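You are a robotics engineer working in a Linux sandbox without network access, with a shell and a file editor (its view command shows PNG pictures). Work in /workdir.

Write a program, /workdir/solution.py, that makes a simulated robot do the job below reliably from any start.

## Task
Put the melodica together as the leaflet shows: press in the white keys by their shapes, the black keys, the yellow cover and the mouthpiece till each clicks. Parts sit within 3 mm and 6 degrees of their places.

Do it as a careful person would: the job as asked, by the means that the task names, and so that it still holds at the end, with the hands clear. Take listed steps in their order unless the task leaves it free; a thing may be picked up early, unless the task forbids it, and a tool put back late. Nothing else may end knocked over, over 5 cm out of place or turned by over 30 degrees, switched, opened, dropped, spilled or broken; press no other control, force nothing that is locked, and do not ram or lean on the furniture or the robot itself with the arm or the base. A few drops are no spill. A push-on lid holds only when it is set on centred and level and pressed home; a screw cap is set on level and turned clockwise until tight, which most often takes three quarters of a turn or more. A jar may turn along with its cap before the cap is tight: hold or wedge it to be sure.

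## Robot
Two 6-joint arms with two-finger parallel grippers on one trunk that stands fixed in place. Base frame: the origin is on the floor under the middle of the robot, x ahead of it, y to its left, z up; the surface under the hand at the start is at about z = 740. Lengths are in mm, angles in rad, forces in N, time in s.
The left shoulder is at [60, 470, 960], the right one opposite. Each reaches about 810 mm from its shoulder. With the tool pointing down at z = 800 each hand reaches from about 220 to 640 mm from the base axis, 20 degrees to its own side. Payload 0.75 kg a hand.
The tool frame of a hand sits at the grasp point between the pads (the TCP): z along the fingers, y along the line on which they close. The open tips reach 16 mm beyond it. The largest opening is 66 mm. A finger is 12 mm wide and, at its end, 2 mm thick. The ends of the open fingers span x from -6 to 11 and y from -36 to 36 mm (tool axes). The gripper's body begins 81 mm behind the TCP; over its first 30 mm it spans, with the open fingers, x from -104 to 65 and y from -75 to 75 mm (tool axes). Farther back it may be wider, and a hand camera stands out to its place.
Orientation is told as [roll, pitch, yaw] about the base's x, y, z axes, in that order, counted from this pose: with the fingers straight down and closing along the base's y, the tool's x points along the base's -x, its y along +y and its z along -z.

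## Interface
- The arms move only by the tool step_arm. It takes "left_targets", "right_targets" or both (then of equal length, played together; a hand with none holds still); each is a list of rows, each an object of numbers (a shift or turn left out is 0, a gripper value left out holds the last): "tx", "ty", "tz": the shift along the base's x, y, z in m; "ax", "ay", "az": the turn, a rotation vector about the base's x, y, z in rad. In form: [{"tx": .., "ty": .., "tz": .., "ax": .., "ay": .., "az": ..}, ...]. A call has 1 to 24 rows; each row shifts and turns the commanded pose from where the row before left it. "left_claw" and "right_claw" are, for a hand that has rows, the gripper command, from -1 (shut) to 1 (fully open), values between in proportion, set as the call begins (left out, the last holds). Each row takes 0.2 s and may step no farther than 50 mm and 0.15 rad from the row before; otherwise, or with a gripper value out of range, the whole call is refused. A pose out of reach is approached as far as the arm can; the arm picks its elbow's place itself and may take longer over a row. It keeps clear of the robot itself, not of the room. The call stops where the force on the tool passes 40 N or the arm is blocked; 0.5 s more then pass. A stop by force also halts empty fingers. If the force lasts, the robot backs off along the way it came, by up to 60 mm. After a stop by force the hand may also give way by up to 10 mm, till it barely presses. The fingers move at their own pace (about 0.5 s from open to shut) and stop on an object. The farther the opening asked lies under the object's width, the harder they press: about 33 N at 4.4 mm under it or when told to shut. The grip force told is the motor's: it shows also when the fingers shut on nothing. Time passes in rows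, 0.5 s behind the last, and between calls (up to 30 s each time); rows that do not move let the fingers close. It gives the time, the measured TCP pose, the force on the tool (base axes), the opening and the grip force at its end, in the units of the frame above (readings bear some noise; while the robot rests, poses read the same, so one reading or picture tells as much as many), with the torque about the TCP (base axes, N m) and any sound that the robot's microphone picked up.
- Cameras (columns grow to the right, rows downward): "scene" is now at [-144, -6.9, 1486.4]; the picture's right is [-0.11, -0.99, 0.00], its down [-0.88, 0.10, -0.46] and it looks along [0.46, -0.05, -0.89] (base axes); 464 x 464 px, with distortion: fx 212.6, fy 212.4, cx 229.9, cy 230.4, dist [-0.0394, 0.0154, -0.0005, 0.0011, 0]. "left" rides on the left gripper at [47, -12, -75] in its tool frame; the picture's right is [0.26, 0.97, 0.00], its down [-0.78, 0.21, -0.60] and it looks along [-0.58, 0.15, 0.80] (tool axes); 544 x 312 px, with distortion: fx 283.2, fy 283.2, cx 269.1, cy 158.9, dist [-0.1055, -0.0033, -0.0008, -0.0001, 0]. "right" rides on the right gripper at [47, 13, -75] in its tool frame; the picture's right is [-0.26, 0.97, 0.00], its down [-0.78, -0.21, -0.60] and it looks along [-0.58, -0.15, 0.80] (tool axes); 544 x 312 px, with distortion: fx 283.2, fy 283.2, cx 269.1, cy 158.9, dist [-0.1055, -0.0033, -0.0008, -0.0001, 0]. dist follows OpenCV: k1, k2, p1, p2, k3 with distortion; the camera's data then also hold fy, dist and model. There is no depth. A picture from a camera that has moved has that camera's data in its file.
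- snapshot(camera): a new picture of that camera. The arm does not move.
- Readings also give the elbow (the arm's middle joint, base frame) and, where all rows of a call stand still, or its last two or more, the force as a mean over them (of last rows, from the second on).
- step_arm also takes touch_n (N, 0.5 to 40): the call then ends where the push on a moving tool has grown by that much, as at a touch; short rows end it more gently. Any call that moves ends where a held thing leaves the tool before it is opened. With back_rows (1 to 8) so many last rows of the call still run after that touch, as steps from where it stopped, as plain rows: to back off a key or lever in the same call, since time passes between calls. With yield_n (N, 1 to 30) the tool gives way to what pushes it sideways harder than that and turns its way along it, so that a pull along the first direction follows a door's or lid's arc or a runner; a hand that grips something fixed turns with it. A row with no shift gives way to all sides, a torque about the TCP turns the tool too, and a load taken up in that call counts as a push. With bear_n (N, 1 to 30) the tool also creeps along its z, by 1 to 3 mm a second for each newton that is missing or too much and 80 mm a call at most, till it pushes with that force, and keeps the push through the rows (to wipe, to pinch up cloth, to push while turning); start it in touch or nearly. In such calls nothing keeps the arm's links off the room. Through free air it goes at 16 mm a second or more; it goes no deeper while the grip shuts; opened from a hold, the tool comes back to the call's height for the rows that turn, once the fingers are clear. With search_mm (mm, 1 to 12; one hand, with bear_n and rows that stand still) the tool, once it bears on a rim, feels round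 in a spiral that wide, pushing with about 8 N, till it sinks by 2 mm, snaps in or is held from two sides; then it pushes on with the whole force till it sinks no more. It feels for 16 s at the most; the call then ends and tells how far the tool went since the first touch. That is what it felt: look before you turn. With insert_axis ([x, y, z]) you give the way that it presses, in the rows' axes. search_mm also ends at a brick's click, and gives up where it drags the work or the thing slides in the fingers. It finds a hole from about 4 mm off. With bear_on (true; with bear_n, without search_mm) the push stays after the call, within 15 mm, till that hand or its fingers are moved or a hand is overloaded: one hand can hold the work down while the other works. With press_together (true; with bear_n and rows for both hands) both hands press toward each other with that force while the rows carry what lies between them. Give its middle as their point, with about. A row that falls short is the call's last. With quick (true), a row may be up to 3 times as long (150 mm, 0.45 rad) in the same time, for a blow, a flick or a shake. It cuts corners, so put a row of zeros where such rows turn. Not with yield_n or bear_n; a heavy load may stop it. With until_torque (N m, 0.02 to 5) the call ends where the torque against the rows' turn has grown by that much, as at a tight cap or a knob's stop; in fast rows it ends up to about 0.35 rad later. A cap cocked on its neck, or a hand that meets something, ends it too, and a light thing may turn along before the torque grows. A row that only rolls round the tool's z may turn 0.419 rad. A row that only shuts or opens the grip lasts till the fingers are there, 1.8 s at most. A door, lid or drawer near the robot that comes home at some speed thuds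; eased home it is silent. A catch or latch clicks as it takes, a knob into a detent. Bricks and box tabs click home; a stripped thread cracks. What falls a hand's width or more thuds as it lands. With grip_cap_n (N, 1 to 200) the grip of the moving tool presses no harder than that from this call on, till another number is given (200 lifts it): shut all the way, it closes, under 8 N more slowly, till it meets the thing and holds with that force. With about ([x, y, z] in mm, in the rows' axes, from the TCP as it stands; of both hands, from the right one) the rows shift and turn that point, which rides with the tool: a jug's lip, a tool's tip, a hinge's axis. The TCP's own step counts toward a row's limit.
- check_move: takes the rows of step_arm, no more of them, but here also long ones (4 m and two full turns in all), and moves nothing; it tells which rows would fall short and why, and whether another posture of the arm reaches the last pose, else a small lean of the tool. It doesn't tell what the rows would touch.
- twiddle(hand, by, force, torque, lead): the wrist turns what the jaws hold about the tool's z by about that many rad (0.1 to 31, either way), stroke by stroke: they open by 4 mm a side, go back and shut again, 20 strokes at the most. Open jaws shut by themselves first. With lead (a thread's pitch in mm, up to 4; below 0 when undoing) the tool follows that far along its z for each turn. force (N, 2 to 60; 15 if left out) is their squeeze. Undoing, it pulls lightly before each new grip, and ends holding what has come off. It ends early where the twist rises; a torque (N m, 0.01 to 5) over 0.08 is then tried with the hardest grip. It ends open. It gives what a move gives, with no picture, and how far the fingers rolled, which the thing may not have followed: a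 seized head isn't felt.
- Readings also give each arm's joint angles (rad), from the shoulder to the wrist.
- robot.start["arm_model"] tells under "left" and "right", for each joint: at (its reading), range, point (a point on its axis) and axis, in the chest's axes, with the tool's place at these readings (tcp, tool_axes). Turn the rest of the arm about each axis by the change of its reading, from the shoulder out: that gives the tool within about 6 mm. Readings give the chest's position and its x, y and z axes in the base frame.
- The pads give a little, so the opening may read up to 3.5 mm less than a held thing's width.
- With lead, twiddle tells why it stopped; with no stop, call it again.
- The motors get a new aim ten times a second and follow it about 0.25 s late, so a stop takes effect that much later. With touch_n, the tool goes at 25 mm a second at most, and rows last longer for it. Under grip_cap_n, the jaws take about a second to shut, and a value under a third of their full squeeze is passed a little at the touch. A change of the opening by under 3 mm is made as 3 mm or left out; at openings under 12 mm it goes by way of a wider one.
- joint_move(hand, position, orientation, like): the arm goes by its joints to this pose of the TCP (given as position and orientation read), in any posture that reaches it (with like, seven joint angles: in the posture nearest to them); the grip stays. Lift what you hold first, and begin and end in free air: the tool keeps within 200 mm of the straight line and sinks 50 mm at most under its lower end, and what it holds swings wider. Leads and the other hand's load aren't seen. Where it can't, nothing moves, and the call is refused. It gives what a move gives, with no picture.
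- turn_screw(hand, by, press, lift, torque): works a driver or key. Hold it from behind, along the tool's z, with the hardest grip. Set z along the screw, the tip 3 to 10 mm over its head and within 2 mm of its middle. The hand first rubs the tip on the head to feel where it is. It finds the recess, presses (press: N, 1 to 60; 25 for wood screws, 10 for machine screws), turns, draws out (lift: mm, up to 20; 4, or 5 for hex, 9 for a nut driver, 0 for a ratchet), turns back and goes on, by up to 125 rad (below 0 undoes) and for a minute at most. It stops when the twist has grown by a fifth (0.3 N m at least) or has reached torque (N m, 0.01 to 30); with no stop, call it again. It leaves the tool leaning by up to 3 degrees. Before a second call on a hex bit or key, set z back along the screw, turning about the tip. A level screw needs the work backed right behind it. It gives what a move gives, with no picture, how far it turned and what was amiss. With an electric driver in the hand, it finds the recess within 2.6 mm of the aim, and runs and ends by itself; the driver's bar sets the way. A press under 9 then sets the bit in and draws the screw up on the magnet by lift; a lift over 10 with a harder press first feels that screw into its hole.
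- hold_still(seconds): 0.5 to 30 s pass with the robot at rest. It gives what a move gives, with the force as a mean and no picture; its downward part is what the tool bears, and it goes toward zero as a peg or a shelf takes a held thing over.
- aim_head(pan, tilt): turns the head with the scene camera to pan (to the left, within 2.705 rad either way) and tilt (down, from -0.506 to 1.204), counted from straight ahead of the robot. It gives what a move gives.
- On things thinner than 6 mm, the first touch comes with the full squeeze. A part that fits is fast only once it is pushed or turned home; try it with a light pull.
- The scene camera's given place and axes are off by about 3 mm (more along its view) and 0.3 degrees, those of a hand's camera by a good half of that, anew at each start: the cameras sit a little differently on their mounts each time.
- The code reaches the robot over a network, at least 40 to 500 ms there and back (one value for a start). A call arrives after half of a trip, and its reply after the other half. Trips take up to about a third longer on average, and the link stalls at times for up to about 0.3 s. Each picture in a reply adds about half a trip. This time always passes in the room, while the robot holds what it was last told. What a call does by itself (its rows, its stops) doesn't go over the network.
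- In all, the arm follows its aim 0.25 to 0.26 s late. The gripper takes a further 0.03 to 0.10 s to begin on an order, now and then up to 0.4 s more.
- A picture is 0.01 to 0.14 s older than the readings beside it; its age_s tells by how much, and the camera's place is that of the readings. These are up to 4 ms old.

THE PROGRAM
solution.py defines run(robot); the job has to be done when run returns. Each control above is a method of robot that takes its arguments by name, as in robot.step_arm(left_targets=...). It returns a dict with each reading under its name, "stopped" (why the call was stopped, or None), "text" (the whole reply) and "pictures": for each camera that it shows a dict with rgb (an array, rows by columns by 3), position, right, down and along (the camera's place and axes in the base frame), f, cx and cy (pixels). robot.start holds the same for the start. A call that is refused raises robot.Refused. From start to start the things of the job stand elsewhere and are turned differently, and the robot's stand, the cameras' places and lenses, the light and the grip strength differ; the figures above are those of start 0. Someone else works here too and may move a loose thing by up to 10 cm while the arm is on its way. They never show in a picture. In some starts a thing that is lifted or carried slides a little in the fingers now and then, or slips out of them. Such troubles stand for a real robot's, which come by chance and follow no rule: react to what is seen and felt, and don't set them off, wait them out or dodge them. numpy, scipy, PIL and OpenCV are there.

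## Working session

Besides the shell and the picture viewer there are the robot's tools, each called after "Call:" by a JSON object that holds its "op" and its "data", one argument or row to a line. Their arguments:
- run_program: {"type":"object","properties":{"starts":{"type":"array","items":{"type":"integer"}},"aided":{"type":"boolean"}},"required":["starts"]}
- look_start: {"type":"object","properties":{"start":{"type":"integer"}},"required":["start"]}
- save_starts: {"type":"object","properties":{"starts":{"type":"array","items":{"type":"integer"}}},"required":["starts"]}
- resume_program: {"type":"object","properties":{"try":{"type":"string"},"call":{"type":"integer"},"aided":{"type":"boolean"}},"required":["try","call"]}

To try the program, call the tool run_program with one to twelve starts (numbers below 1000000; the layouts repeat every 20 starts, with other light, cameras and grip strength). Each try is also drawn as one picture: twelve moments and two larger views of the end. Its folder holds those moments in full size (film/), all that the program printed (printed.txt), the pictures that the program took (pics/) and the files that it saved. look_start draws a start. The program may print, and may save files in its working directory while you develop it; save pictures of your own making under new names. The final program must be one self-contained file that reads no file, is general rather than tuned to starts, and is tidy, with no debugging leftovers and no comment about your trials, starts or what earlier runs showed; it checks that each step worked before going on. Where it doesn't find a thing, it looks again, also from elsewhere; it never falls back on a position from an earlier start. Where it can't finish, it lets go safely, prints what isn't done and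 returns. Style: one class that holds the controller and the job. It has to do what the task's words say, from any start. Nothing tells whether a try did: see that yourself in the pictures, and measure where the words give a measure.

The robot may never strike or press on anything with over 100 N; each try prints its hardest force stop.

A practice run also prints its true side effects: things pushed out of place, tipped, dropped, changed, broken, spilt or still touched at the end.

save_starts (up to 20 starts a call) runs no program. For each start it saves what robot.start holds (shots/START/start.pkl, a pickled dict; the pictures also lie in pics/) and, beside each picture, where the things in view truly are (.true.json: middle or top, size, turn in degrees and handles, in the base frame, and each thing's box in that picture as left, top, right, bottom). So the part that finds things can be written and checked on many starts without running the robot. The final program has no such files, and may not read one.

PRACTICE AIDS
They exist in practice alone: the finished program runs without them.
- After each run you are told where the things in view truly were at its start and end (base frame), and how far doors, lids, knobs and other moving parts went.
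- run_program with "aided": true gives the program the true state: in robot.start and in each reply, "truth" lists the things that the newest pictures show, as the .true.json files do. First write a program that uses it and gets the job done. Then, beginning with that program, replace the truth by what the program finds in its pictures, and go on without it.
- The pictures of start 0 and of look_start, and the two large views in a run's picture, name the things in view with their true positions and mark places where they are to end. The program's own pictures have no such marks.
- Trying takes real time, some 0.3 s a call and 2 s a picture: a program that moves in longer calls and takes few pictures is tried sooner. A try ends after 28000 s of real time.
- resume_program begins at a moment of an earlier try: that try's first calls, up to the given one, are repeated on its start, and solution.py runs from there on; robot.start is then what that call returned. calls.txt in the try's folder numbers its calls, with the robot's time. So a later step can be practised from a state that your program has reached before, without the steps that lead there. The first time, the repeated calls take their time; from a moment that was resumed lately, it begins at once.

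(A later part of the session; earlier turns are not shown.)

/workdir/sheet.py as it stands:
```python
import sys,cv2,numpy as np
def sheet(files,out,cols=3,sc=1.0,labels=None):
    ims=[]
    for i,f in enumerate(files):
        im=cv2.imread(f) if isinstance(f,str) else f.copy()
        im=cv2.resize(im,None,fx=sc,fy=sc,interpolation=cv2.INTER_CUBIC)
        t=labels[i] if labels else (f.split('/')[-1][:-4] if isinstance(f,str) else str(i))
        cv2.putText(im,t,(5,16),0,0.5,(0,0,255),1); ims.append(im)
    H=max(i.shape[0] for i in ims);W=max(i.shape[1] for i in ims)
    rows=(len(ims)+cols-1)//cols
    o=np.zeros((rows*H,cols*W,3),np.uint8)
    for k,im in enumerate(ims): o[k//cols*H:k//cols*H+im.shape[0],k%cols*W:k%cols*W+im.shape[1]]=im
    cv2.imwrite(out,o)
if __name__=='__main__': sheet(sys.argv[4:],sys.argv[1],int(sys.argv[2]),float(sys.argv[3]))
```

Call:
{"op": "run_program", "data": {
  "starts": [712,713,714,715,716,717,718,719,720,721,722,725]
}}

```text
start 712: the program ran to its end; ended at 1930 s after 1159 calls; force stops 0; side effects: none; picture: runs/060_start712/film.png
truly, at the start (base frame, mm): melodica body middle [466.0, -67.0, 758.0], turned -91.0 degrees; white melodica key middle [332.0, -405.0, 758.0], turned -91.0 degrees; white melodica key middle [335.0, -270.0, 758.0], turned -91.0 degrees; white melodica key middle [522.0, -357.0, 756.0], turned -92.0 degrees; white melodica key middle [332.0, -450.0, 758.0], turned -91.0 degrees; white melodica key middle [334.0, -315.0, 758.0], turned -91.0 degrees; white melodica key middle [492.0, -424.0, 759.0], turned 86.0 degrees; white melodica key middle [475.0, -273.0, 758.0], turned -91.0 degrees; white melodica key middle [333.0, -360.0, 758.0], turned -91.0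 degrees; white melodica key middle [432.0, -548.0, 750.0], turned -139.0 degrees; white melodica key middle [474.0, -318.0, 758.0], turned -91.0 degrees; black melodica key middle [491.0, 374.0, 763.0], turned -88.0 degrees; black melodica key middle [492.0, 329.0, 763.0], turned -88.0 degrees; black melodica key middle [354.0, 275.0, 745.0], turned 25.0 degrees; black melodica key middle [385.0, 169.0, 745.0], turned 86.0 degrees; black melodica key middle [587.0, 377.0, 763.0], turned -88.0 degrees
truly, at the end (base frame, mm): melodica body middle [451.0, -62.0, 758.0], turned -93.0 degrees; white melodica key middle [441.0, -116.0, 765.0], turned -93.0 degrees; white melodica key middle [443.0, -73.0, 766.0], turned -93.0 degrees; white melodica key middle [442.0, -94.0, 766.0], turned -93.0 degrees; white melodica key middle [448.0, 35.0, 765.0], turned -93.0 degrees; white melodica key middle [440.0, -137.0, 766.0], turned -93.0 degrees; white melodica key middle [444.0, -51.0, 766.0], turned -93.0 degrees; white melodica key middle [446.0, -8.0, 765.0], turned -93.0 degrees; white melodica key middle [445.0, -30.0, 765.0], turned -93.0 degrees; white melodica key middle [447.0, 13.0, 766.0], turned -93.0 degrees; white melodica key middle [439.0, -158.0, 766.0], turned -93.0 degrees; black melodica key middle [468.0, -41.0, 770.0], turned -93.0 degrees; black melodica key middle [470.0, 1.0, 770.0], turned -93.0 degrees; black melodica key middle [467.0, -63.0, 770.0], turned -93.0 degrees; black melodica key middle [466.0, -84.0, 770.0], turned -93.0 degrees; black melodica key middle [462.0, -149.0, 770.0], turned -93.0 degrees
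All parts are in place.

start 713: the program ran to its end; ended at 1856 s after 1159 calls; force stops 1, the hardest at 40 N; side effects: none; picture: runs/060_start713/film.png
truly, at the start (base frame, mm): melodica body middle [497.0, -35.0, 758.0], turned -85.0 degrees; white melodica key middle [322.0, -357.0, 758.0], turned -89.0 degrees; white melodica key middle [319.0, -222.0, 758.0], turned -89.0 degrees; white melodica key middle [461.0, -309.0, 758.0], turned -89.0 degrees; white melodica key middle [358.0, -528.0, 750.0], turned -155.0 degrees; white melodica key middle [320.0, -267.0, 758.0], turned -89.0 degrees; white melodica key middle [462.0, -354.0, 758.0], turned -89.0 degrees; white melodica key middle [459.0, -219.0, 758.0], turned -89.0 degrees; white melodica key middle [321.0, -312.0, 758.0], turned -89.0 degrees; white melodica key middle [586.0, -525.0, 750.0], turned -111.0 degrees; white melodica key middle [460.0, -264.0, 758.0], turned -89.0 degrees; black melodica key middle [341.0, 394.0, 745.0], turned -27.0 degrees; black melodica key middle [464.0, 288.0, 763.0], turned -77.0 degrees; black melodica key middle [366.0, 264.0, 745.0], turned 175.0 degrees; black melodica key middle [512.0, 233.0, 750.0], turned -166.0 degrees; black melodica key middle [600.0, 420.0, 745.0], turned 90.0 degrees
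truly, at the end (base frame, mm): melodica body middle [488.0, -42.0, 758.0], turned -84.0 degrees; white melodica key middle [471.0, 53.0, 766.0], turned -84.0 degrees; white melodica key middle [473.0, 32.0, 766.0], turned -84.0 degrees; white melodica key middle [490.0, -139.0, 765.0], turned -84.0 degrees; white melodica key middle [477.0, -11.0, 766.0], turned -84.0 degrees; white melodica key middle [482.0, -54.0, 766.0], turned -84.0 degrees; white melodica key middle [488.0, -118.0, 766.0], turned -84.0 degrees; white melodica key middle [475.0, 11.0, 766.0], turned -84.0 degrees; white melodica key middle [486.0, -96.0, 765.0], turned -84.0 degrees; white melodica key middle [479.0, -32.0, 766.0], turned -84.0 degrees; white melodica key middle [484.0, -75.0, 766.0], turned -84.0 degrees; black melodica key middle [501.0, -19.0, 770.0], turned -84.0 degrees; black melodica key middle [495.0, 45.0, 770.0], turned -84.0 degrees; black melodica key middle [497.0, 24.0, 770.0], turned -84.0 degrees; black melodica key middle [503.0, -41.0, 770.0], turned -84.0 degrees; black melodica key middle [505.0, -62.0, 770.0], turned -84.0 degrees
All parts are in place.

start 714: the program ran to its end; ended at 1485 s after 965 calls; force stops 0; side effects: none; picture: runs/060_start714/film.png
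truly, at the start (base frame, mm): melodica body middle [403.0, -118.0, 758.0], turned -90.0 degrees; white melodica key middle [305.0, -468.0, 758.0], turned -85.0 degrees; white melodica key middle [294.0, -333.0, 758.0], turned -85.0 degrees; white melodica key middle [543.0, -415.0, 750.0], turned 7.0 degrees; white melodica key middle [317.0, -614.0, 750.0], turned -152.0 degrees; white melodica key middle [297.0, -378.0, 758.0], turned -85.0 degrees; white melodica key middle [445.0, -456.0, 758.0], turned -85.0 degrees; white melodica key middle [433.0, -321.0, 758.0], turned -85.0 degrees; white melodica key middle [301.0, -423.0, 758.0], turned -85.0 degrees; white melodica key middle [421.0, -522.0, 758.0], turned 130.0 degrees; white melodica key middle [437.0, -366.0, 758.0], turned -85.0 degrees; black melodica key middle [407.0, 323.0, 763.0], turned -85.0 degrees; black melodica key middle [411.0, 278.0, 763.0], turned -85.0 degrees; black melodica key middle [302.0, 170.0, 745.0], turned 13.0 degrees; black melodica key middle [380.0, 87.0, 745.0], turned 150.0 degrees; black melodica key middle [471.0, 356.0, 749.0], turned 95.0 degrees
truly, at the end (base frame, mm): melodica body middle [397.0, -116.0, 758.0], turned -89.0 degrees; white melodica key middle [390.0, -170.0, 765.0], turned -89.0 degrees; white melodica key middle [390.0, -127.0, 766.0], turned -89.0 degrees; white melodica key middle [391.0, -213.0, 765.0], turned -89.0 degrees; white melodica key middle [388.0, -20.0, 766.0], turned -89.0 degrees; white melodica key middle [390.0, -192.0, 766.0], turned -89.0 degrees; white melodica key middle [389.0, -106.0, 766.0], turned -89.0 degrees; white melodica key middle [389.0, -63.0, 765.0], turned -89.0 degrees; white melodica key middle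 [389.0, -84.0, 766.0], turned -89.0 degrees; white melodica key middle [389.0, -41.0, 765.0], turned -89.0 degrees; white melodica key middle [390.0, -149.0, 766.0], turned -89.0 degrees; black melodica key middle [412.0, -95.0, 770.0], turned -89.0 degrees; black melodica key middle [411.0, -30.0, 770.0], turned -89.0 degrees; black melodica key middle [413.0, -138.0, 770.0], turned -89.0 degrees; black melodica key middle [413.0, -116.0, 770.0], turned -89.0 degrees; black melodica key middle [413.0, -181.0, 770.0], turned -89.0 degrees
All parts are in place.

start 715: the program ran to its end; ended at 1986 s after 1246 calls; force stops 1, the hardest at 40 N; side effects: none; picture: runs/060_start715/film.png
truly, at the start (base frame, mm): melodica body middle [414.0, 70.0, 758.0], turned -96.0 degrees; white melodica key middle [331.0, -352.0, 758.0], turned -91.0 degrees; white melodica key middle [346.0, -178.0, 750.0], turned -100.0 degrees; white melodica key middle [472.0, -310.0, 758.0], turned -91.0 degrees; white melodica key middle [329.0, -397.0, 758.0], turned -91.0 degrees; white melodica key middle [333.0, -262.0, 758.0], turned -91.0 degrees; white melodica key middle [470.0, -355.0, 758.0], turned -91.0 degrees; white melodica key middle [474.0, -221.0, 758.0], turned -91.0 degrees; white melodica key middle [332.0, -307.0, 758.0], turned -91.0 degrees; white melodica key middle [476.0, -481.0, 750.0], turned -85.0 degrees; white melodica key middle [473.0, -266.0, 758.0], turned -91.0 degrees; black melodica key middle [199.0, 276.0, 745.0], turned -19.0 degrees; black melodica key middle [385.0, 339.0, 763.0], turned -90.0 degrees; black melodica key middle [385.0, 294.0, 763.0], turned -90.0 degrees; black melodica key middle [385.0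, 249.0, 763.0], turned -90.0 degrees; black melodica key middle [504.0, 444.0, 745.0], turned -35.0 degrees
truly, at the end (base frame, mm): melodica body middle [441.0, 74.0, 758.0], turned -97.0 degrees; white melodica key middle [445.0, 171.0, 766.0], turned -97.0 degrees; white melodica key middle [443.0, 150.0, 765.0], turned -97.0 degrees; white melodica key middle [422.0, -21.0, 766.0], turned -97.0 degrees; white melodica key middle [437.0, 107.0, 766.0], turned -97.0 degrees; white melodica key middle [425.0, 1.0, 766.0], turned -97.0 degrees; white melodica key middle [433.0, 65.0, 765.0], turned -97.0 degrees; white melodica key middle [440.0, 129.0, 766.0], turned -97.0 degrees; white melodica key middle [427.0, 22.0, 765.0], turned -97.0 degrees; white melodica key middle [435.0, 86.0, 765.0], turned -97.0 degrees; white melodica key middle [430.0, 43.0, 766.0], turned -97.0 degrees; black melodica key middle [446.0, -13.0, 770.0], turned -97.0 degrees; black melodica key middle [454.0, 51.0, 770.0], turned -97.0 degrees; black melodica key middle [459.0, 94.0, 770.0], turned -97.0 degrees; black melodica key middle [464.0, 137.0, 770.0], turned -97.0 degrees; black melodica key middle [449.0, 9.0, 770.0], turned -97.0 degrees
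All parts are in place.

start 716: the program ran to its end; ended at 1981 s after 1419 calls; force stops 1, the hardest at 40 N; side effects: none; picture: runs/060_start716/film.png
truly, at the start (base frame, mm): melodica body middle [493.0, -29.0, 758.0], turned 73.0 degrees; white melodica key middle [392.0, -413.0, 758.0], turned -88.0 degrees; white melodica key middle [388.0, -278.0, 758.0], turned -88.0 degrees; white melodica key middle [530.0, -364.0, 758.0], turned -88.0 degrees; white melodica key middle [496.0, -564.0, 750.0], turned 4.0 degrees; white melodica key middle [389.0, -323.0, 758.0], turned -88.0 degrees; white melodica key middle [532.0, -409.0, 758.0], turned -88.0 degrees; white melodica key middle [556.0, -272.0, 758.0], turned -96.0 degrees; white melodica key middle [391.0, -368.0, 758.0], turned -88.0 degrees; white melodica key middle [591.0, -509.0, 751.0], turned -88.0 degrees; white melodica key middle [529.0, -319.0, 758.0], turned -88.0 degrees; black melodica key middle [476.0, 426.0, 745.0], turned -23.0 degrees; black melodica key middle [472.0, 287.0, 763.0], turned -92.0 degrees; black melodica key middle [470.0, 242.0, 763.0], turned -92.0 degrees; black melodica key middle [469.0, 197.0, 763.0], turned -92.0 degrees; black melodica key middle [690.0, 245.0, 745.0], turned -50.0 degrees
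truly, at the end (base frame, mm): melodica body middle [467.0, -27.0, 758.0], turned 73.0 degrees; white melodica key middle [464.0, -60.0, 766.0], turned 73.0 degrees; white melodica key middle [452.0, -101.0, 765.0], turned 73.0 degrees; white melodica key middle [458.0, -81.0, 766.0], turned 73.0 degrees; white melodica key middle [446.0, -122.0, 765.0], turned 73.0 degrees; white melodica key middle [471.0, -40.0, 766.0], turned 73.0 degrees; white melodica key middle [495.0, 43.0, 766.0], turned 73.0 degrees; white melodica key middle [483.0, 2.0, 766.0], turned 73.0 degrees; white melodica key middle [489.0, 22.0, 766.0], turned 73.0 degrees; white melodica key middle [477.0, -19.0, 766.0], turned 73.0 degrees; white melodica key middle [501.0, 63.0, 766.0], turned 73.0 degrees; black melodica key middle [452.0, -23.0, 770.0], turned 73.0 degrees; black melodica key middle [433.0, -84.0, 771.0], turned 73.0 degrees; black melodica key middle [445.0, -43.0, 770.0], turned 73.0 degrees; black melodica key middle [427.0, -105.0, 770.0], turned 73.0 degrees; black melodica key middle [470.0, 39.0, 770.0], turned 73.0 degrees
All parts are in place.

start 717: the program ran to its end; ended at 1714 s after 1229 calls; force stops 1, the hardest at 40 N; side effects: none; picture: runs/060_start717/film.png
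truly, at the start (base frame, mm): melodica body middle [403.0, -18.0, 758.0], turned -90.0 degrees; white melodica key middle [276.0, -392.0, 758.0], turned -93.0 degrees; white melodica key middle [283.0, -258.0, 758.0], turned -93.0 degrees; white melodica key middle [418.0, -355.0, 758.0], turned -93.0 degrees; white melodica key middle [294.0, -479.0, 754.0], turned -93.0 degrees; white melodica key middle [280.0, -302.0, 758.0], turned -93.0 degrees; white melodica key middle [415.0, -400.0, 758.0], turned -93.0 degrees; white melodica key middle [422.0, -265.0, 758.0], turned -93.0 degrees; white melodica key middle [278.0, -347.0, 758.0], turned -93.0 degrees; white melodica key middle [579.0, -436.0, 750.0], turned -68.0 degrees; white melodica key middle [420.0, -310.0, 758.0], turned -93.0 degrees; black melodica key middle [278.0, 478.0, 745.0], turned 168.0 degrees; black melodica key middle [401.0, 317.0, 763.0], turned -90.0 degrees; black melodica key middle [362.0, 281.0, 750.0], turned -180.0 degrees; black melodica key middle [434.0, 202.0, 750.0], turned -90.0 degrees; black melodica key middle [602.0, 409.0, 745.0], turned 64.0 degrees
truly, at the end (base frame, mm): melodica body middle [490.0, -49.0, 758.0], turned -88.0 degrees; white melodica key middle [480.0, -17.0, 766.0], turned -88.0 degrees; white melodica key middle [479.0, 26.0, 766.0], turned -88.0 degrees; white melodica key middle [486.0, -146.0, 766.0], turned -88.0 degrees; white melodica key middle [484.0, -103.0, 766.0], turned -88.0 degrees; white melodica key middle [485.0, -124.0, 765.0], turned -88.0 degrees; white melodica key middle [482.0, -60.0, 766.0], turned -88.0 degrees; white melodica key middle [479.0, 5.0, 766.0], turned -88.0 degrees; white melodica key middle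 [478.0, 48.0, 766.0], turned -88.0 degrees; white melodica key middle [481.0, -38.0, 766.0], turned -88.0 degrees; white melodica key middle [483.0, -81.0, 765.0], turned -88.0 degrees; black melodica key middle [506.0, -70.0, 770.0], turned -88.0 degrees; black melodica key middle [501.0, 38.0, 770.0], turned -88.0 degrees; black melodica key middle [502.0, 16.0, 770.0], turned -88.0 degrees; black melodica key middle [507.0, -113.0, 770.0], turned -88.0 degrees; black melodica key middle [505.0, -48.0, 770.0], turned -88.0 degrees
All parts are in place.

start 718: the program ran to its end; ended at 1505 s after 1100 calls; force stops 0; side effects: none; picture: runs/060_start718/film.png
truly, at the start (base frame, mm): melodica body middle [425.0, -47.0, 758.0], turned 84.0 degrees; white melodica key middle [317.0, -436.0, 758.0], turned 102.0 degrees; white melodica key middle [326.0, -243.0, 758.0], turned -95.0 degrees; white melodica key middle [458.0, -344.0, 758.0], turned -95.0 degrees; white melodica key middle [355.0, -517.0, 750.0], turned 119.0 degrees; white melodica key middle [295.0, -285.0, 758.0], turned 96.0 degrees; white melodica key middle [433.0, -386.0, 758.0], turned 77.0 degrees; white melodica key middle [466.0, -255.0, 758.0], turned -95.0 degrees; white melodica key middle [318.0, -332.0, 758.0], turned -95.0 degrees; white melodica key middle [597.0, -405.0, 750.0], turned -39.0 degrees; white melodica key middle [462.0, -300.0, 758.0], turned -95.0 degrees; black melodica key middle [572.0, 490.0, 745.0], turned -96.0 degrees; black melodica key middle [419.0, 368.0, 763.0], turned 112.0 degrees; black melodica key middle [429.0, 310.0, 763.0], turned -103.0 degrees; black melodica key middle [462.0, 177.0, 745.0], turned 98.0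 degrees; black melodica key middle [660.0, 458.0, 745.0], turned 83.0 degrees
truly, at the end (base frame, mm): melodica body middle [431.0, -53.0, 758.0], turned 83.0 degrees; white melodica key middle [444.0, 0.0, 766.0], turned 83.0 degrees; white melodica key middle [437.0, -64.0, 766.0], turned 83.0 degrees; white melodica key middle [442.0, -21.0, 766.0], turned 83.0 degrees; white melodica key middle [434.0, -85.0, 765.0], turned 83.0 degrees; white melodica key middle [448.0, 21.0, 766.0], turned 83.0 degrees; white melodica key middle [429.0, -128.0, 765.0], turned 83.0 degrees; white melodica key middle [450.0, 43.0, 766.0], turned 83.0 degrees; white melodica key middle [427.0, -149.0, 765.0], turned 83.0 degrees; white melodica key middle [439.0, -43.0, 765.0], turned 83.0 degrees; white melodica key middle [432.0, -107.0, 766.0], turned 83.0 degrees; black melodica key middle [423.0, 13.0, 770.0], turned 83.0 degrees; black melodica key middle [405.0, -136.0, 770.0], turned 83.0 degrees; black melodica key middle [415.0, -51.0, 770.0], turned 83.0 degrees; black melodica key middle [408.0, -115.0, 770.0], turned 83.0 degrees; black melodica key middle [418.0, -29.0, 770.0], turned 83.0 degrees
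All parts are in place.

start 719: the program ran to its end; ended at 1405 s after 999 calls; force stops 1, the hardest at 40 N; side effects: none; picture: runs/060_start719/film.png
truly, at the start (base frame, mm): melodica body middle [452.0, 28.0, 758.0], turned -70.0 degrees; white melodica key middle [292.0, -387.0, 758.0], turned -95.0 degrees; white melodica key middle [322.0, -259.0, 758.0], turned -89.0 degrees; white melodica key middle [435.0, -353.0, 758.0], turned -95.0 degrees; white melodica key middle [369.0, -502.0, 750.0], turned -92.0 degrees; white melodica key middle [299.0, -297.0, 758.0], turned -95.0 degrees; white melodica key middle [431.0, -398.0, 758.0], turned -95.0 degrees; white melodica key middle [454.0, -190.0, 750.0], turned 87.0 degrees; white melodica key middle [296.0, -342.0, 758.0], turned -95.0 degrees; white melodica key middle [614.0, -477.0, 750.0], turned -59.0 degrees; white melodica key middle [439.0, -308.0, 758.0], turned -95.0 degrees; black melodica key middle [310.0, 425.0, 745.0], turned -116.0 degrees; black melodica key middle [426.0, 326.0, 763.0], turned -89.0 degrees; black melodica key middle [427.0, 281.0, 763.0], turned -89.0 degrees; black melodica key middle [428.0, 236.0, 763.0], turned -89.0 degrees; black melodica key middle [538.0, 374.0, 763.0], turned 129.0 degrees
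truly, at the end (base frame, mm): melodica body middle [440.0, 38.0, 758.0], turned -69.0 degrees; white melodica key middle [421.0, 65.0, 765.0], turned -69.0 degrees; white melodica key middle [429.0, 45.0, 766.0], turned -69.0 degrees; white melodica key middle [444.0, 5.0, 765.0], turned -69.0 degrees; white melodica key middle [451.0, -15.0, 766.0], turned -69.0 degrees; white melodica key middle [436.0, 25.0, 765.0], turned -69.0 degrees; white melodica key middle [459.0, -35.0, 766.0], turned -69.0 degrees; white melodica key middle [466.0, -55.0, 766.0], turned -69.0 degrees; white melodica key middle [398.0, 126.0, 766.0], turned -69.0 degrees; white melodica key middle [406.0, 105.0, 766.0], turned -69.0 degrees; white melodica key middle [413.0, 85.0, 766.0], turned -69.0 degrees; black melodica key middle [462.0, 23.0, 770.0], turned -69.0 degrees; black melodica key middle [446.0, 63.0, 770.0], turned -69.0 degrees; black melodica key middle [431.0, 104.0, 770.0], turned -69.0 degrees; black melodica key middle [424.0, 124.0, 770.0], turned -69.0 degrees; black melodica key middle [454.0, 43.0, 770.0], turned -69.0 degrees
All parts are in place.

start 720: the program ran to its end; ended at 1803 s after 1192 calls; force stops 0; side effects: none; picture: runs/060_start720/film.png
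truly, at the start (base frame, mm): melodica body middle [430.0, -65.0, 758.0], turned -94.0 degrees; white melodica key middle [348.0, -378.0, 758.0], turned -90.0 degrees; white melodica key middle [348.0, -243.0, 758.0], turned -90.0 degrees; white melodica key middle [488.0, -333.0, 758.0], turned -90.0 degrees; white melodica key middle [373.0, -497.0, 750.0], turned 67.0 degrees; white melodica key middle [348.0, -288.0, 758.0], turned -90.0 degrees; white melodica key middle [488.0, -378.0, 758.0], turned -90.0 degrees; white melodica key middle [488.0, -243.0, 758.0], turned -90.0 degrees; white melodica key middle [348.0, -333.0, 758.0], turned -90.0 degrees; white melodica key middle [505.0, -489.0, 753.0], turned 12.0 degrees; white melodica key middle [488.0, -288.0, 758.0], turned -90.0 degrees; black melodica key middle [612.0, 443.0, 748.0], turned 76.0 degrees; black melodica key middle [567.0, 380.0, 762.0], turned -58.0 degrees; black melodica key middle [288.0, 209.0, 745.0], turned 2.0 degrees; black melodica key middle [531.0, 143.0, 745.0], turned 113.0 degrees; black melodica key middle [703.0, 405.0, 749.0], turned 40.0 degrees
truly, at the end (base frame, mm): melodica body middle [425.0, -53.0, 758.0], turned -94.0 degrees; white melodica key middle [414.0, -106.0, 766.0], turned -94.0 degrees; white melodica key middle [422.0, 23.0, 766.0], turned -94.0 degrees; white melodica key middle [415.0, -85.0, 765.0], turned -94.0 degrees; white melodica key middle [423.0, 44.0, 766.0], turned -94.0 degrees; white melodica key middle [417.0, -63.0, 766.0], turned -94.0 degrees; white melodica key middle [418.0, -42.0, 766.0], turned -94.0 degrees; white melodica key middle [421.0, 1.0, 765.0], turned -94.0 degrees; white melodica key middle [419.0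, -20.0, 765.0], turned -94.0 degrees; white melodica key middle [413.0, -128.0, 765.0], turned -94.0 degrees; white melodica key middle [411.0, -149.0, 765.0], turned -94.0 degrees; black melodica key middle [440.0, -54.0, 770.0], turned -94.0 degrees; black melodica key middle [446.0, 32.0, 770.0], turned -94.0 degrees; black melodica key middle [442.0, -33.0, 770.0], turned -94.0 degrees; black melodica key middle [439.0, -75.0, 770.0], turned -94.0 degrees; black melodica key middle [435.0, -140.0, 770.0], turned -94.0 degrees
All parts are in place.

start 721: the program ran to its end; ended at 1353 s after 1064 calls; force stops 0; side effects: none; picture: runs/060_start721/film.png
truly, at the start (base frame, mm): melodica body middle [453.0, -18.0, 758.0], turned -90.0 degrees; white melodica key middle [329.0, -365.0, 758.0], turned -91.0 degrees; white melodica key middle [417.0, -183.0, 750.0], turned -90.0 degrees; white melodica key middle [470.0, -321.0, 758.0], turned -91.0 degrees; white melodica key middle [335.0, -430.0, 758.0], turned -95.0 degrees; white melodica key middle [330.0, -275.0, 758.0], turned -91.0 degrees; white melodica key middle [469.0, -366.0, 758.0], turned -91.0 degrees; white melodica key middle [471.0, -231.0, 758.0], turned -91.0 degrees; white melodica key middle [330.0, -320.0, 758.0], turned -91.0 degrees; white melodica key middle [620.0, -394.0, 750.0], turned 146.0 degrees; white melodica key middle [470.0, -276.0, 758.0], turned -91.0 degrees; black melodica key middle [428.0, 423.0, 763.0], turned -95.0 degrees; black melodica key middle [424.0, 378.0, 763.0], turned -95.0 degrees; black melodica key middle [420.0, 334.0, 763.0], turned -95.0 degrees; black melodica key middle [435.0, 196.0, 745.0], turned 5.0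 degrees; black melodica key middle [557.0, 439.0, 749.0], turned 84.0 degrees
truly, at the end (base frame, mm): melodica body middle [434.0, -19.0, 758.0], turned -89.0 degrees; white melodica key middle [426.0, -73.0, 766.0], turned -89.0 degrees; white melodica key middle [426.0, -8.0, 765.0], turned -89.0 degrees; white melodica key middle [427.0, -116.0, 766.0], turned -89.0 degrees; white melodica key middle [424.0, 78.0, 766.0], turned -89.0 degrees; white melodica key middle [427.0, -94.0, 766.0], turned -89.0 degrees; white melodica key middle [426.0, -30.0, 766.0], turned -89.0 degrees; white melodica key middle [425.0, 35.0, 766.0], turned -89.0 degrees; white melodica key middle [425.0, 13.0, 766.0], turned -89.0 degrees; white melodica key middle [425.0, 56.0, 766.0], turned -89.0 degrees; white melodica key middle [426.0, -51.0, 766.0], turned -89.0 degrees; black melodica key middle [448.0, 3.0, 770.0], turned -89.0 degrees; black melodica key middle [448.0, 46.0, 770.0], turned -89.0 degrees; black melodica key middle [448.0, 67.0, 770.0], turned -89.0 degrees; black melodica key middle [449.0, -19.0, 770.0], turned -89.0 degrees; black melodica key middle [449.0, -83.0, 770.0], turned -89.0 degrees
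All parts are in place.

start 722: the program ran to its end; ended at 1860 s after 1113 calls; force stops 0; side effects: none; picture: runs/060_start722/film.png
truly, at the start (base frame, mm): melodica body middle [503.0, -18.0, 758.0], turned -90.0 degrees; white melodica key middle [398.0, -378.0, 758.0], turned -90.0 degrees; white melodica key middle [398.0, -243.0, 758.0], turned -90.0 degrees; white melodica key middle [538.0, -333.0, 758.0], turned -90.0 degrees; white melodica key middle [394.0, -439.0, 758.0], turned -74.0 degrees; white melodica key middle [398.0, -288.0, 758.0], turned -90.0 degrees; white melodica key middle [538.0, -378.0, 758.0], turned -90.0 degrees; white melodica key middle [519.0, -200.0, 750.0], turned 92.0 degrees; white melodica key middle [398.0, -333.0, 758.0], turned -90.0 degrees; white melodica key middle [615.0, -485.0, 750.0], turned 81.0 degrees; white melodica key middle [538.0, -288.0, 758.0], turned -90.0 degrees; black melodica key middle [595.0, 381.0, 748.0], turned 147.0 degrees; black melodica key middle [390.0, 335.0, 745.0], turned -175.0 degrees; black melodica key middle [582.0, 265.0, 763.0], turned -123.0 degrees; black melodica key middle [525.0, 242.0, 750.0], turned -48.0 degrees; black melodica key middle [461.0, 416.0, 745.0], turned -58.0 degrees
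truly, at the end (base frame, mm): melodica body middle [486.0, -7.0, 758.0], turned -92.0 degrees; white melodica key middle [481.0, 90.0, 765.0], turned -92.0 degrees; white melodica key middle [479.0, 4.0, 766.0], turned -92.0 degrees; white melodica key middle [475.0, -104.0, 766.0], turned -92.0 degrees; white melodica key middle [479.0, 25.0, 766.0], turned -92.0 degrees; white melodica key middle [480.0, 68.0, 766.0], turned -92.0 degrees; white melodica key middle [478.0, -18.0, 765.0], turned -92.0 degrees; white melodica key middle [480.0, 47.0, 766.0], turned -92.0 degrees; white melodica key middle [477.0, -61.0, 766.0], turned -92.0 degrees; white melodica key middle [476.0, -82.0, 766.0], turned -92.0 degrees; white melodica key middle [477.0, -39.0, 766.0], turned -92.0 degrees; black melodica key middle [501.0, -8.0, 770.0], turned -92.0 degrees; black melodica key middle [501.0, -29.0, 770.0], turned -92.0 degrees; black melodica key middle [504.0, 78.0, 770.0], turned -92.0 degrees; black melodica key middle [499.0, -72.0, 770.0], turned -92.0 degrees; black melodica key middle [502.0, 14.0, 770.0], turned -92.0 degrees
All parts are in place.

start 725: the program ran to its end; ended at 1587 s after 1183 calls; force stops 0; side effects: none; picture: runs/060_start725/film.png
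truly, at the start (base frame, mm): melodica body middle [422.0, 69.0, 758.0], turned 96.0 degrees; white melodica key middle [352.0, -384.0, 758.0], turned -85.0 degrees; white melodica key middle [340.0, -249.0, 758.0], turned -85.0 degrees; white melodica key middle [487.0, -326.0, 758.0], turned -85.0 degrees; white melodica key middle [356.0, -429.0, 758.0], turned -85.0 degrees; white melodica key middle [243.0, -312.0, 750.0], turned 0.0 degrees; white melodica key middle [491.0, -371.0, 758.0], turned -85.0 degrees; white melodica key middle [479.0, -237.0, 758.0], turned -85.0 degrees; white melodica key middle [348.0, -339.0, 758.0], turned -85.0 degrees; white melodica key middle [335.0, -527.0, 750.0], turned 75.0 degrees; white melodica key middle [483.0, -282.0, 758.0], turned -85.0 degrees; black melodica key middle [446.0, 420.0, 745.0], turned -162.0 degrees; black melodica key middle [285.0, 335.0, 745.0], turned -40.0 degrees; black melodica key middle [562.0, 302.0, 763.0], turned -63.0 degrees; black melodica key middle [611.0, 280.0, 750.0], turned 32.0 degrees; black melodica key middle [574.0, 433.0, 750.0], turned 147.0 degrees
truly, at the end (base frame, mm): melodica body middle [406.0, 72.0, 758.0], turned 95.0 degrees; white melodica key middle [417.0, 40.0, 765.0], turned 95.0 degrees; white melodica key middle [420.0, -3.0, 766.0], turned 95.0 degrees; white melodica key middle [418.0, 19.0, 766.0], turned 95.0 degrees; white melodica key middle [409.0, 126.0, 766.0], turned 95.0 degrees; white melodica key middle [407.0, 147.0, 766.0], turned 95.0 degrees; white melodica key middle [415.0, 61.0, 766.0], turned 95.0 degrees; white melodica key middle [411.0, 104.0, 766.0], turned 95.0 degrees; white melodica key middle [422.0, -24.0, 766.0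], turned 95.0 degrees; white melodica key middle [413.0, 83.0, 766.0], turned 95.0 degrees; white melodica key middle [405.0, 169.0, 766.0], turned 95.0 degrees; black melodica key middle [391.0, 70.0, 770.0], turned 95.0 degrees; black melodica key middle [385.0, 134.0, 770.0], turned 95.0 degrees; black melodica key middle [398.0, -16.0, 770.0], turned 95.0 degrees; black melodica key middle [383.0, 156.0, 770.0], turned 95.0 degrees; black melodica key middle [389.0, 92.0, 770.0], turned 95.0 degrees
All parts are in place.
```

```bash
cd /workdir; cat endv.py pt.py; ls runs/060_start717 runs/060_start717/film; ls runs/060_start717/pics | grep scene | head -20
```

```text
# endv.py RUNPREFIX -> v/a.png : for each start, final film frame crop and the last two hand pictures
import sys,glob,re,cv2,numpy as np
rows=[]
for d in [x for p in sys.argv[1:] for x in sorted(glob.glob(f'/workdir/runs/{p}*'))]:
    f=cv2.imread(sorted(glob.glob(d+'/film/*'))[-1])
    c=cv2.resize(f[175:279,240:410],(510,312),interpolation=cv2.INTER_CUBIC)
    P=sorted(glob.glob(d+'/pics/*.png'),key=lambda p:int(re.search(r'/(\d+)_\w+\.png',p)[1]))
    P=[p for p in P if 'scene' not in p][-2:]
    r=np.hstack([c]+[cv2.imread(p) for p in P])
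    cv2.putText(r,d.split('/')[-1],(5,20),0,.7,(0,0,255),2)
    rows.append(r)
im=np.vstack(rows)
cv2.imwrite('/workdir/v/a.png',cv2.resize(im,None,fx=.85,fy=.85,interpolation=cv2.INTER_AREA))
# pt.py RUN t0 t1 [step]
import sys,glob,os
from sheet import sheet
run='runs/'+sys.argv[1]; A=list(map(float,sys.argv[2:]))
snaps=[(int(l.split()[0]),float(l.split()[1])) for l in open(run+'/calls.txt') if 'snapshot' in l]
pics=sorted([f for f in glob.glob(run+'/pics/*.png') if not os.path.basename(f).startswith('000_')],key=lambda f:int(os.path.basename(f).split('_')[0]))
S=[(n,t,p) for (n,t),p in zip(snaps,pics) if any(a<t<b for a,b in zip(A[::2],A[1::2]))][::int(os.environ.get('ST',1))][:42]
sheet([p for n,t,p in S],'v/a.png',6,float(os.environ.get('SC',0.5)),['%d %s %d'%(n,p.split('_')[-1][0],t) for n,t,p in S])
runs/060_start717:
calls.txt
film
film.png
pics
printed.txt
solution.py

runs/060_start717/film:
00_0s.png
01_49s.png
02_100s.png
03_154s.png
04_246s.png
05_399s.png
06_648s.png
07_801s.png
08_988s.png
09_1220s.png
10_1501s.png
11_1714s.png
000_scene.json
000_scene.png
001_scene.json
001_scene.png
004_scene.json
004_scene.png
076_scene.json
076_scene.png
077_scene.json
077_scene.png
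1224_scene.json
1224_scene.png
```

View /workdir/runs/060_start717/film.png

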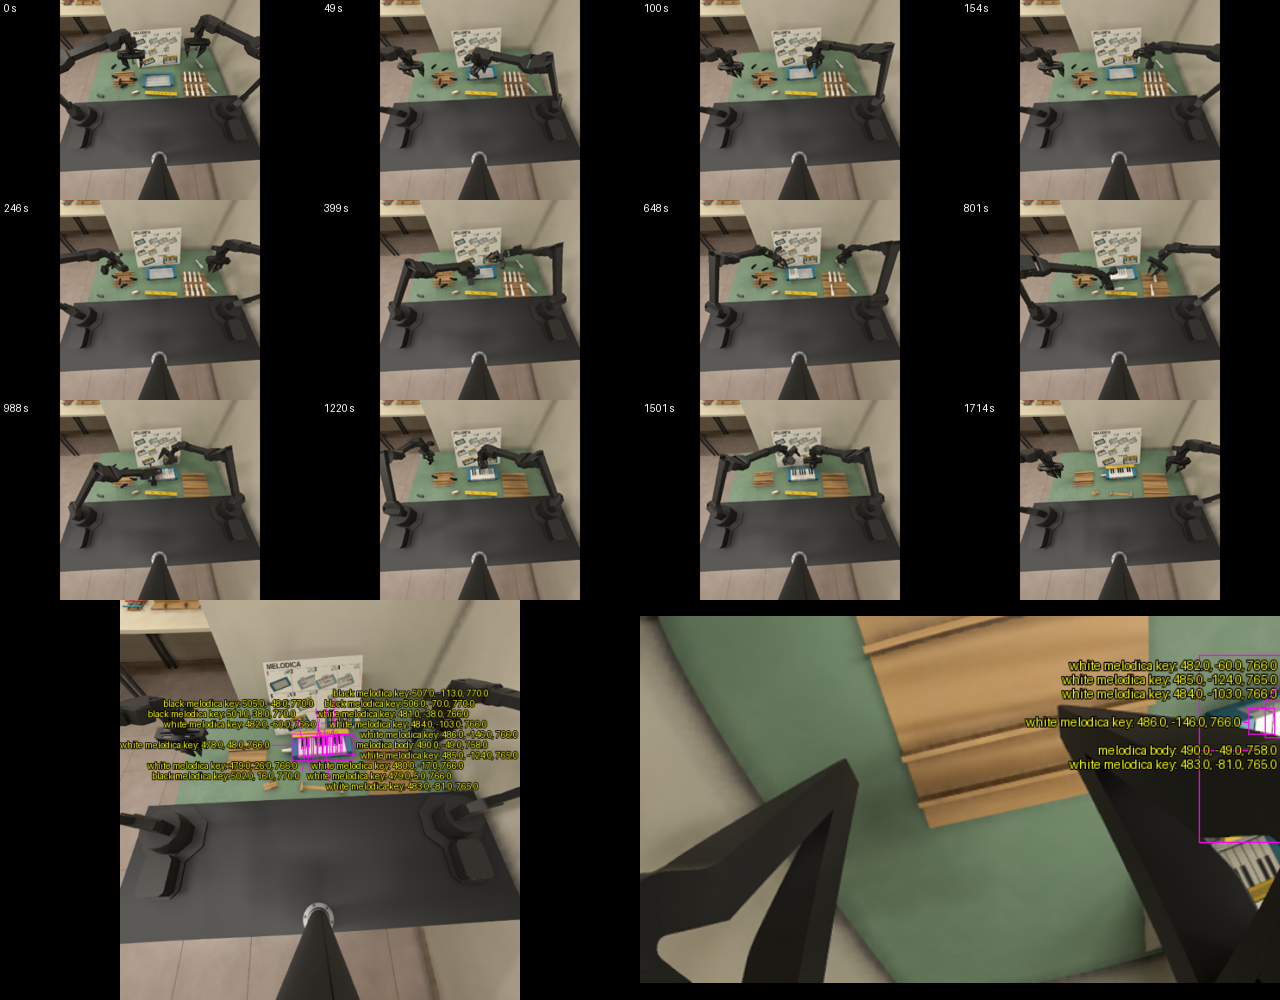

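```bash
cd /workdir && python pt.py 060_start717 0 50 && cp v/a.png v/b.png && head -20 runs/060_start717/calls.txt | cut -c1-150; grep -n -i "stop" runs/060_start717/calls.txt | head -3 | cut -c1-200; python endv.py 060_start71[2-5]
```

```text
1 0.1 s snapshot
2 2.4 s step_arm
3 4.3 s step_arm
4 4.4 s snapshot
5 5.7 s step_arm
6 9.0 s step_arm
7 9.1 s snapshot
8 12.6 s step_arm
9 15.8 s step_arm
10 16.0 s snapshot
11 19.3 s step_arm
12 19.4 s snapshot
13 22.1 s step_arm
14 22.2 s snapshot
15 25.3 s step_arm
16 25.4 s snapshot
17 30.1 s step_arm
18 30.2 s snapshot
19 34.0 s step_arm
20 34.1 s snapshot
```

View /workdir/v/b.png

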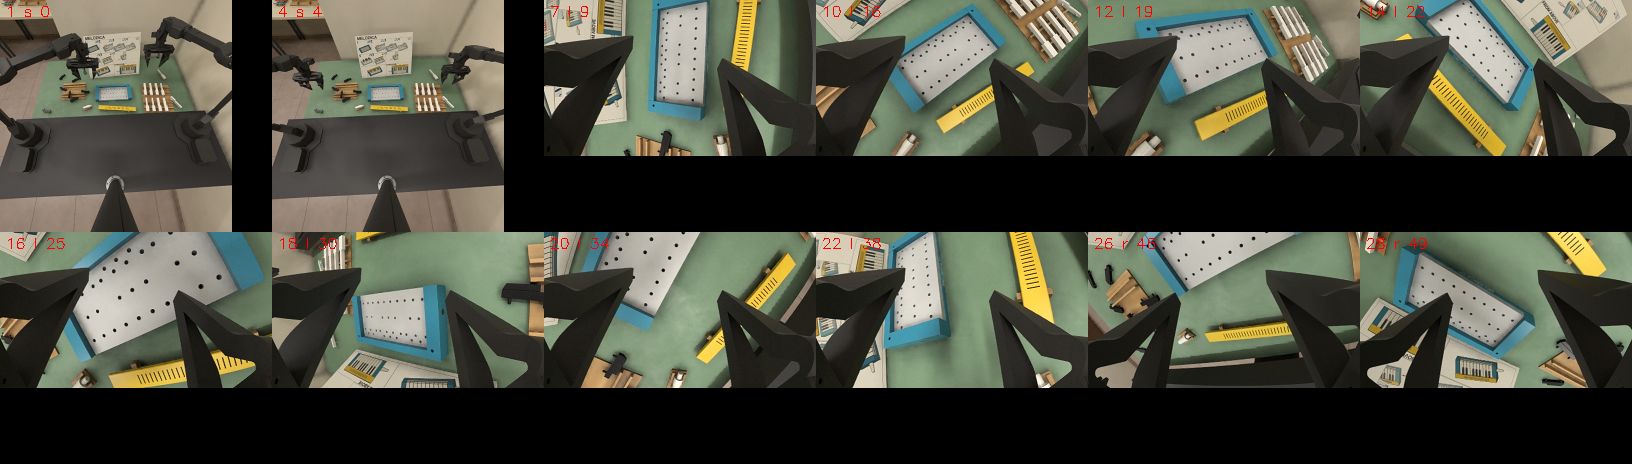

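View /workdir/v/a.png

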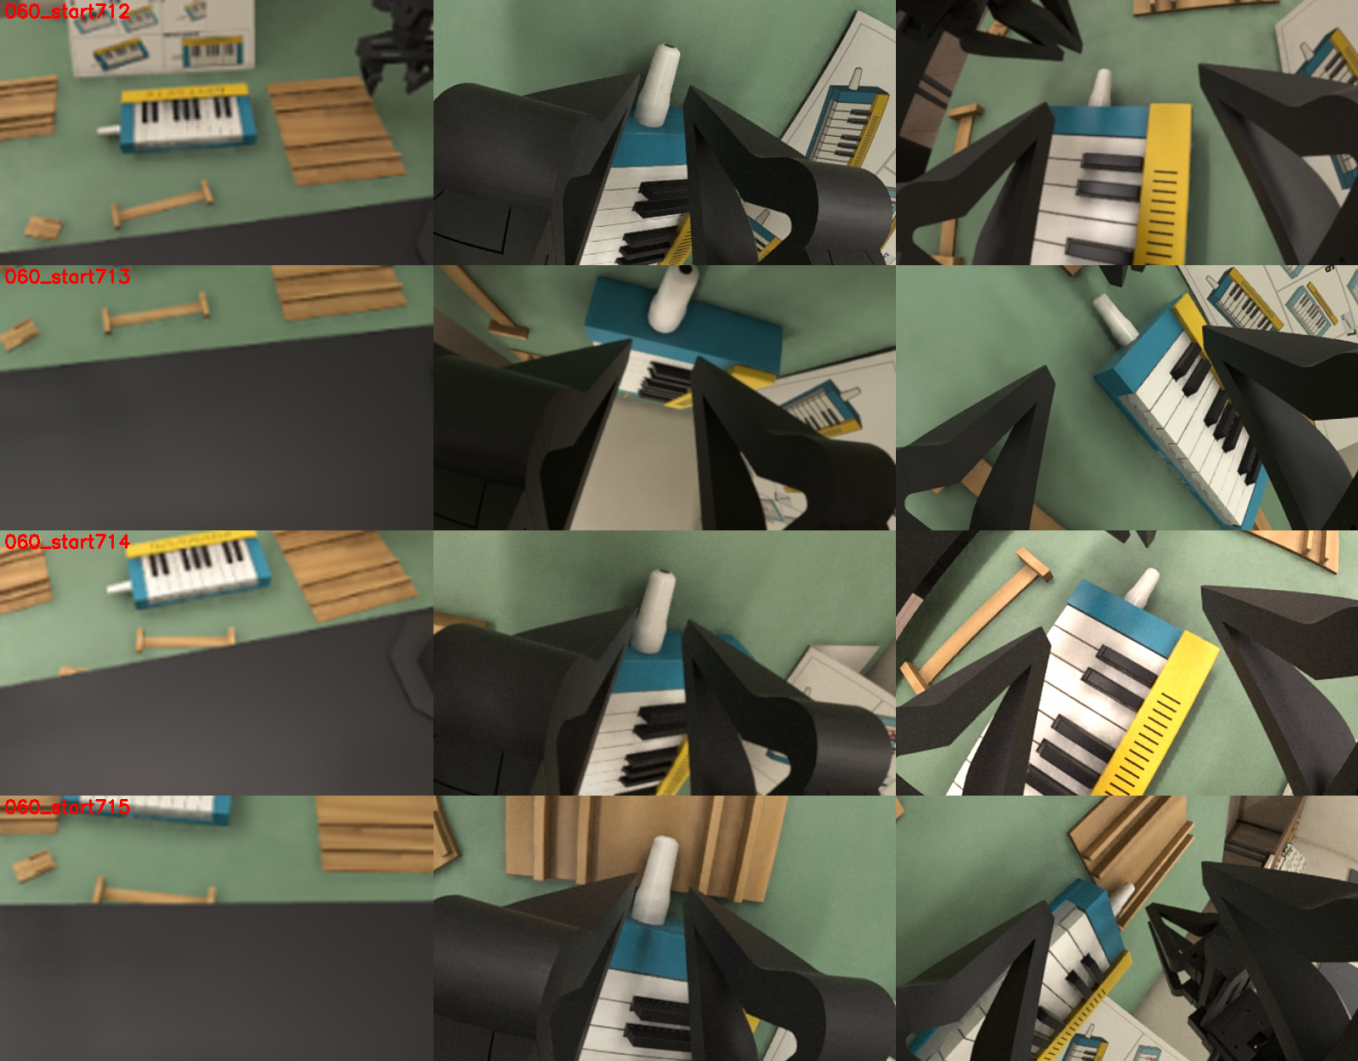

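```bash
cd /workdir && sed -i 's/f\[175:279,240:410\]/f[120:268,200:440]/' endv.py && python endv.py 060_start71[6-9] && cp v/a.png v/b.png && python endv.py 060_start72
```

```text
(no output)
```

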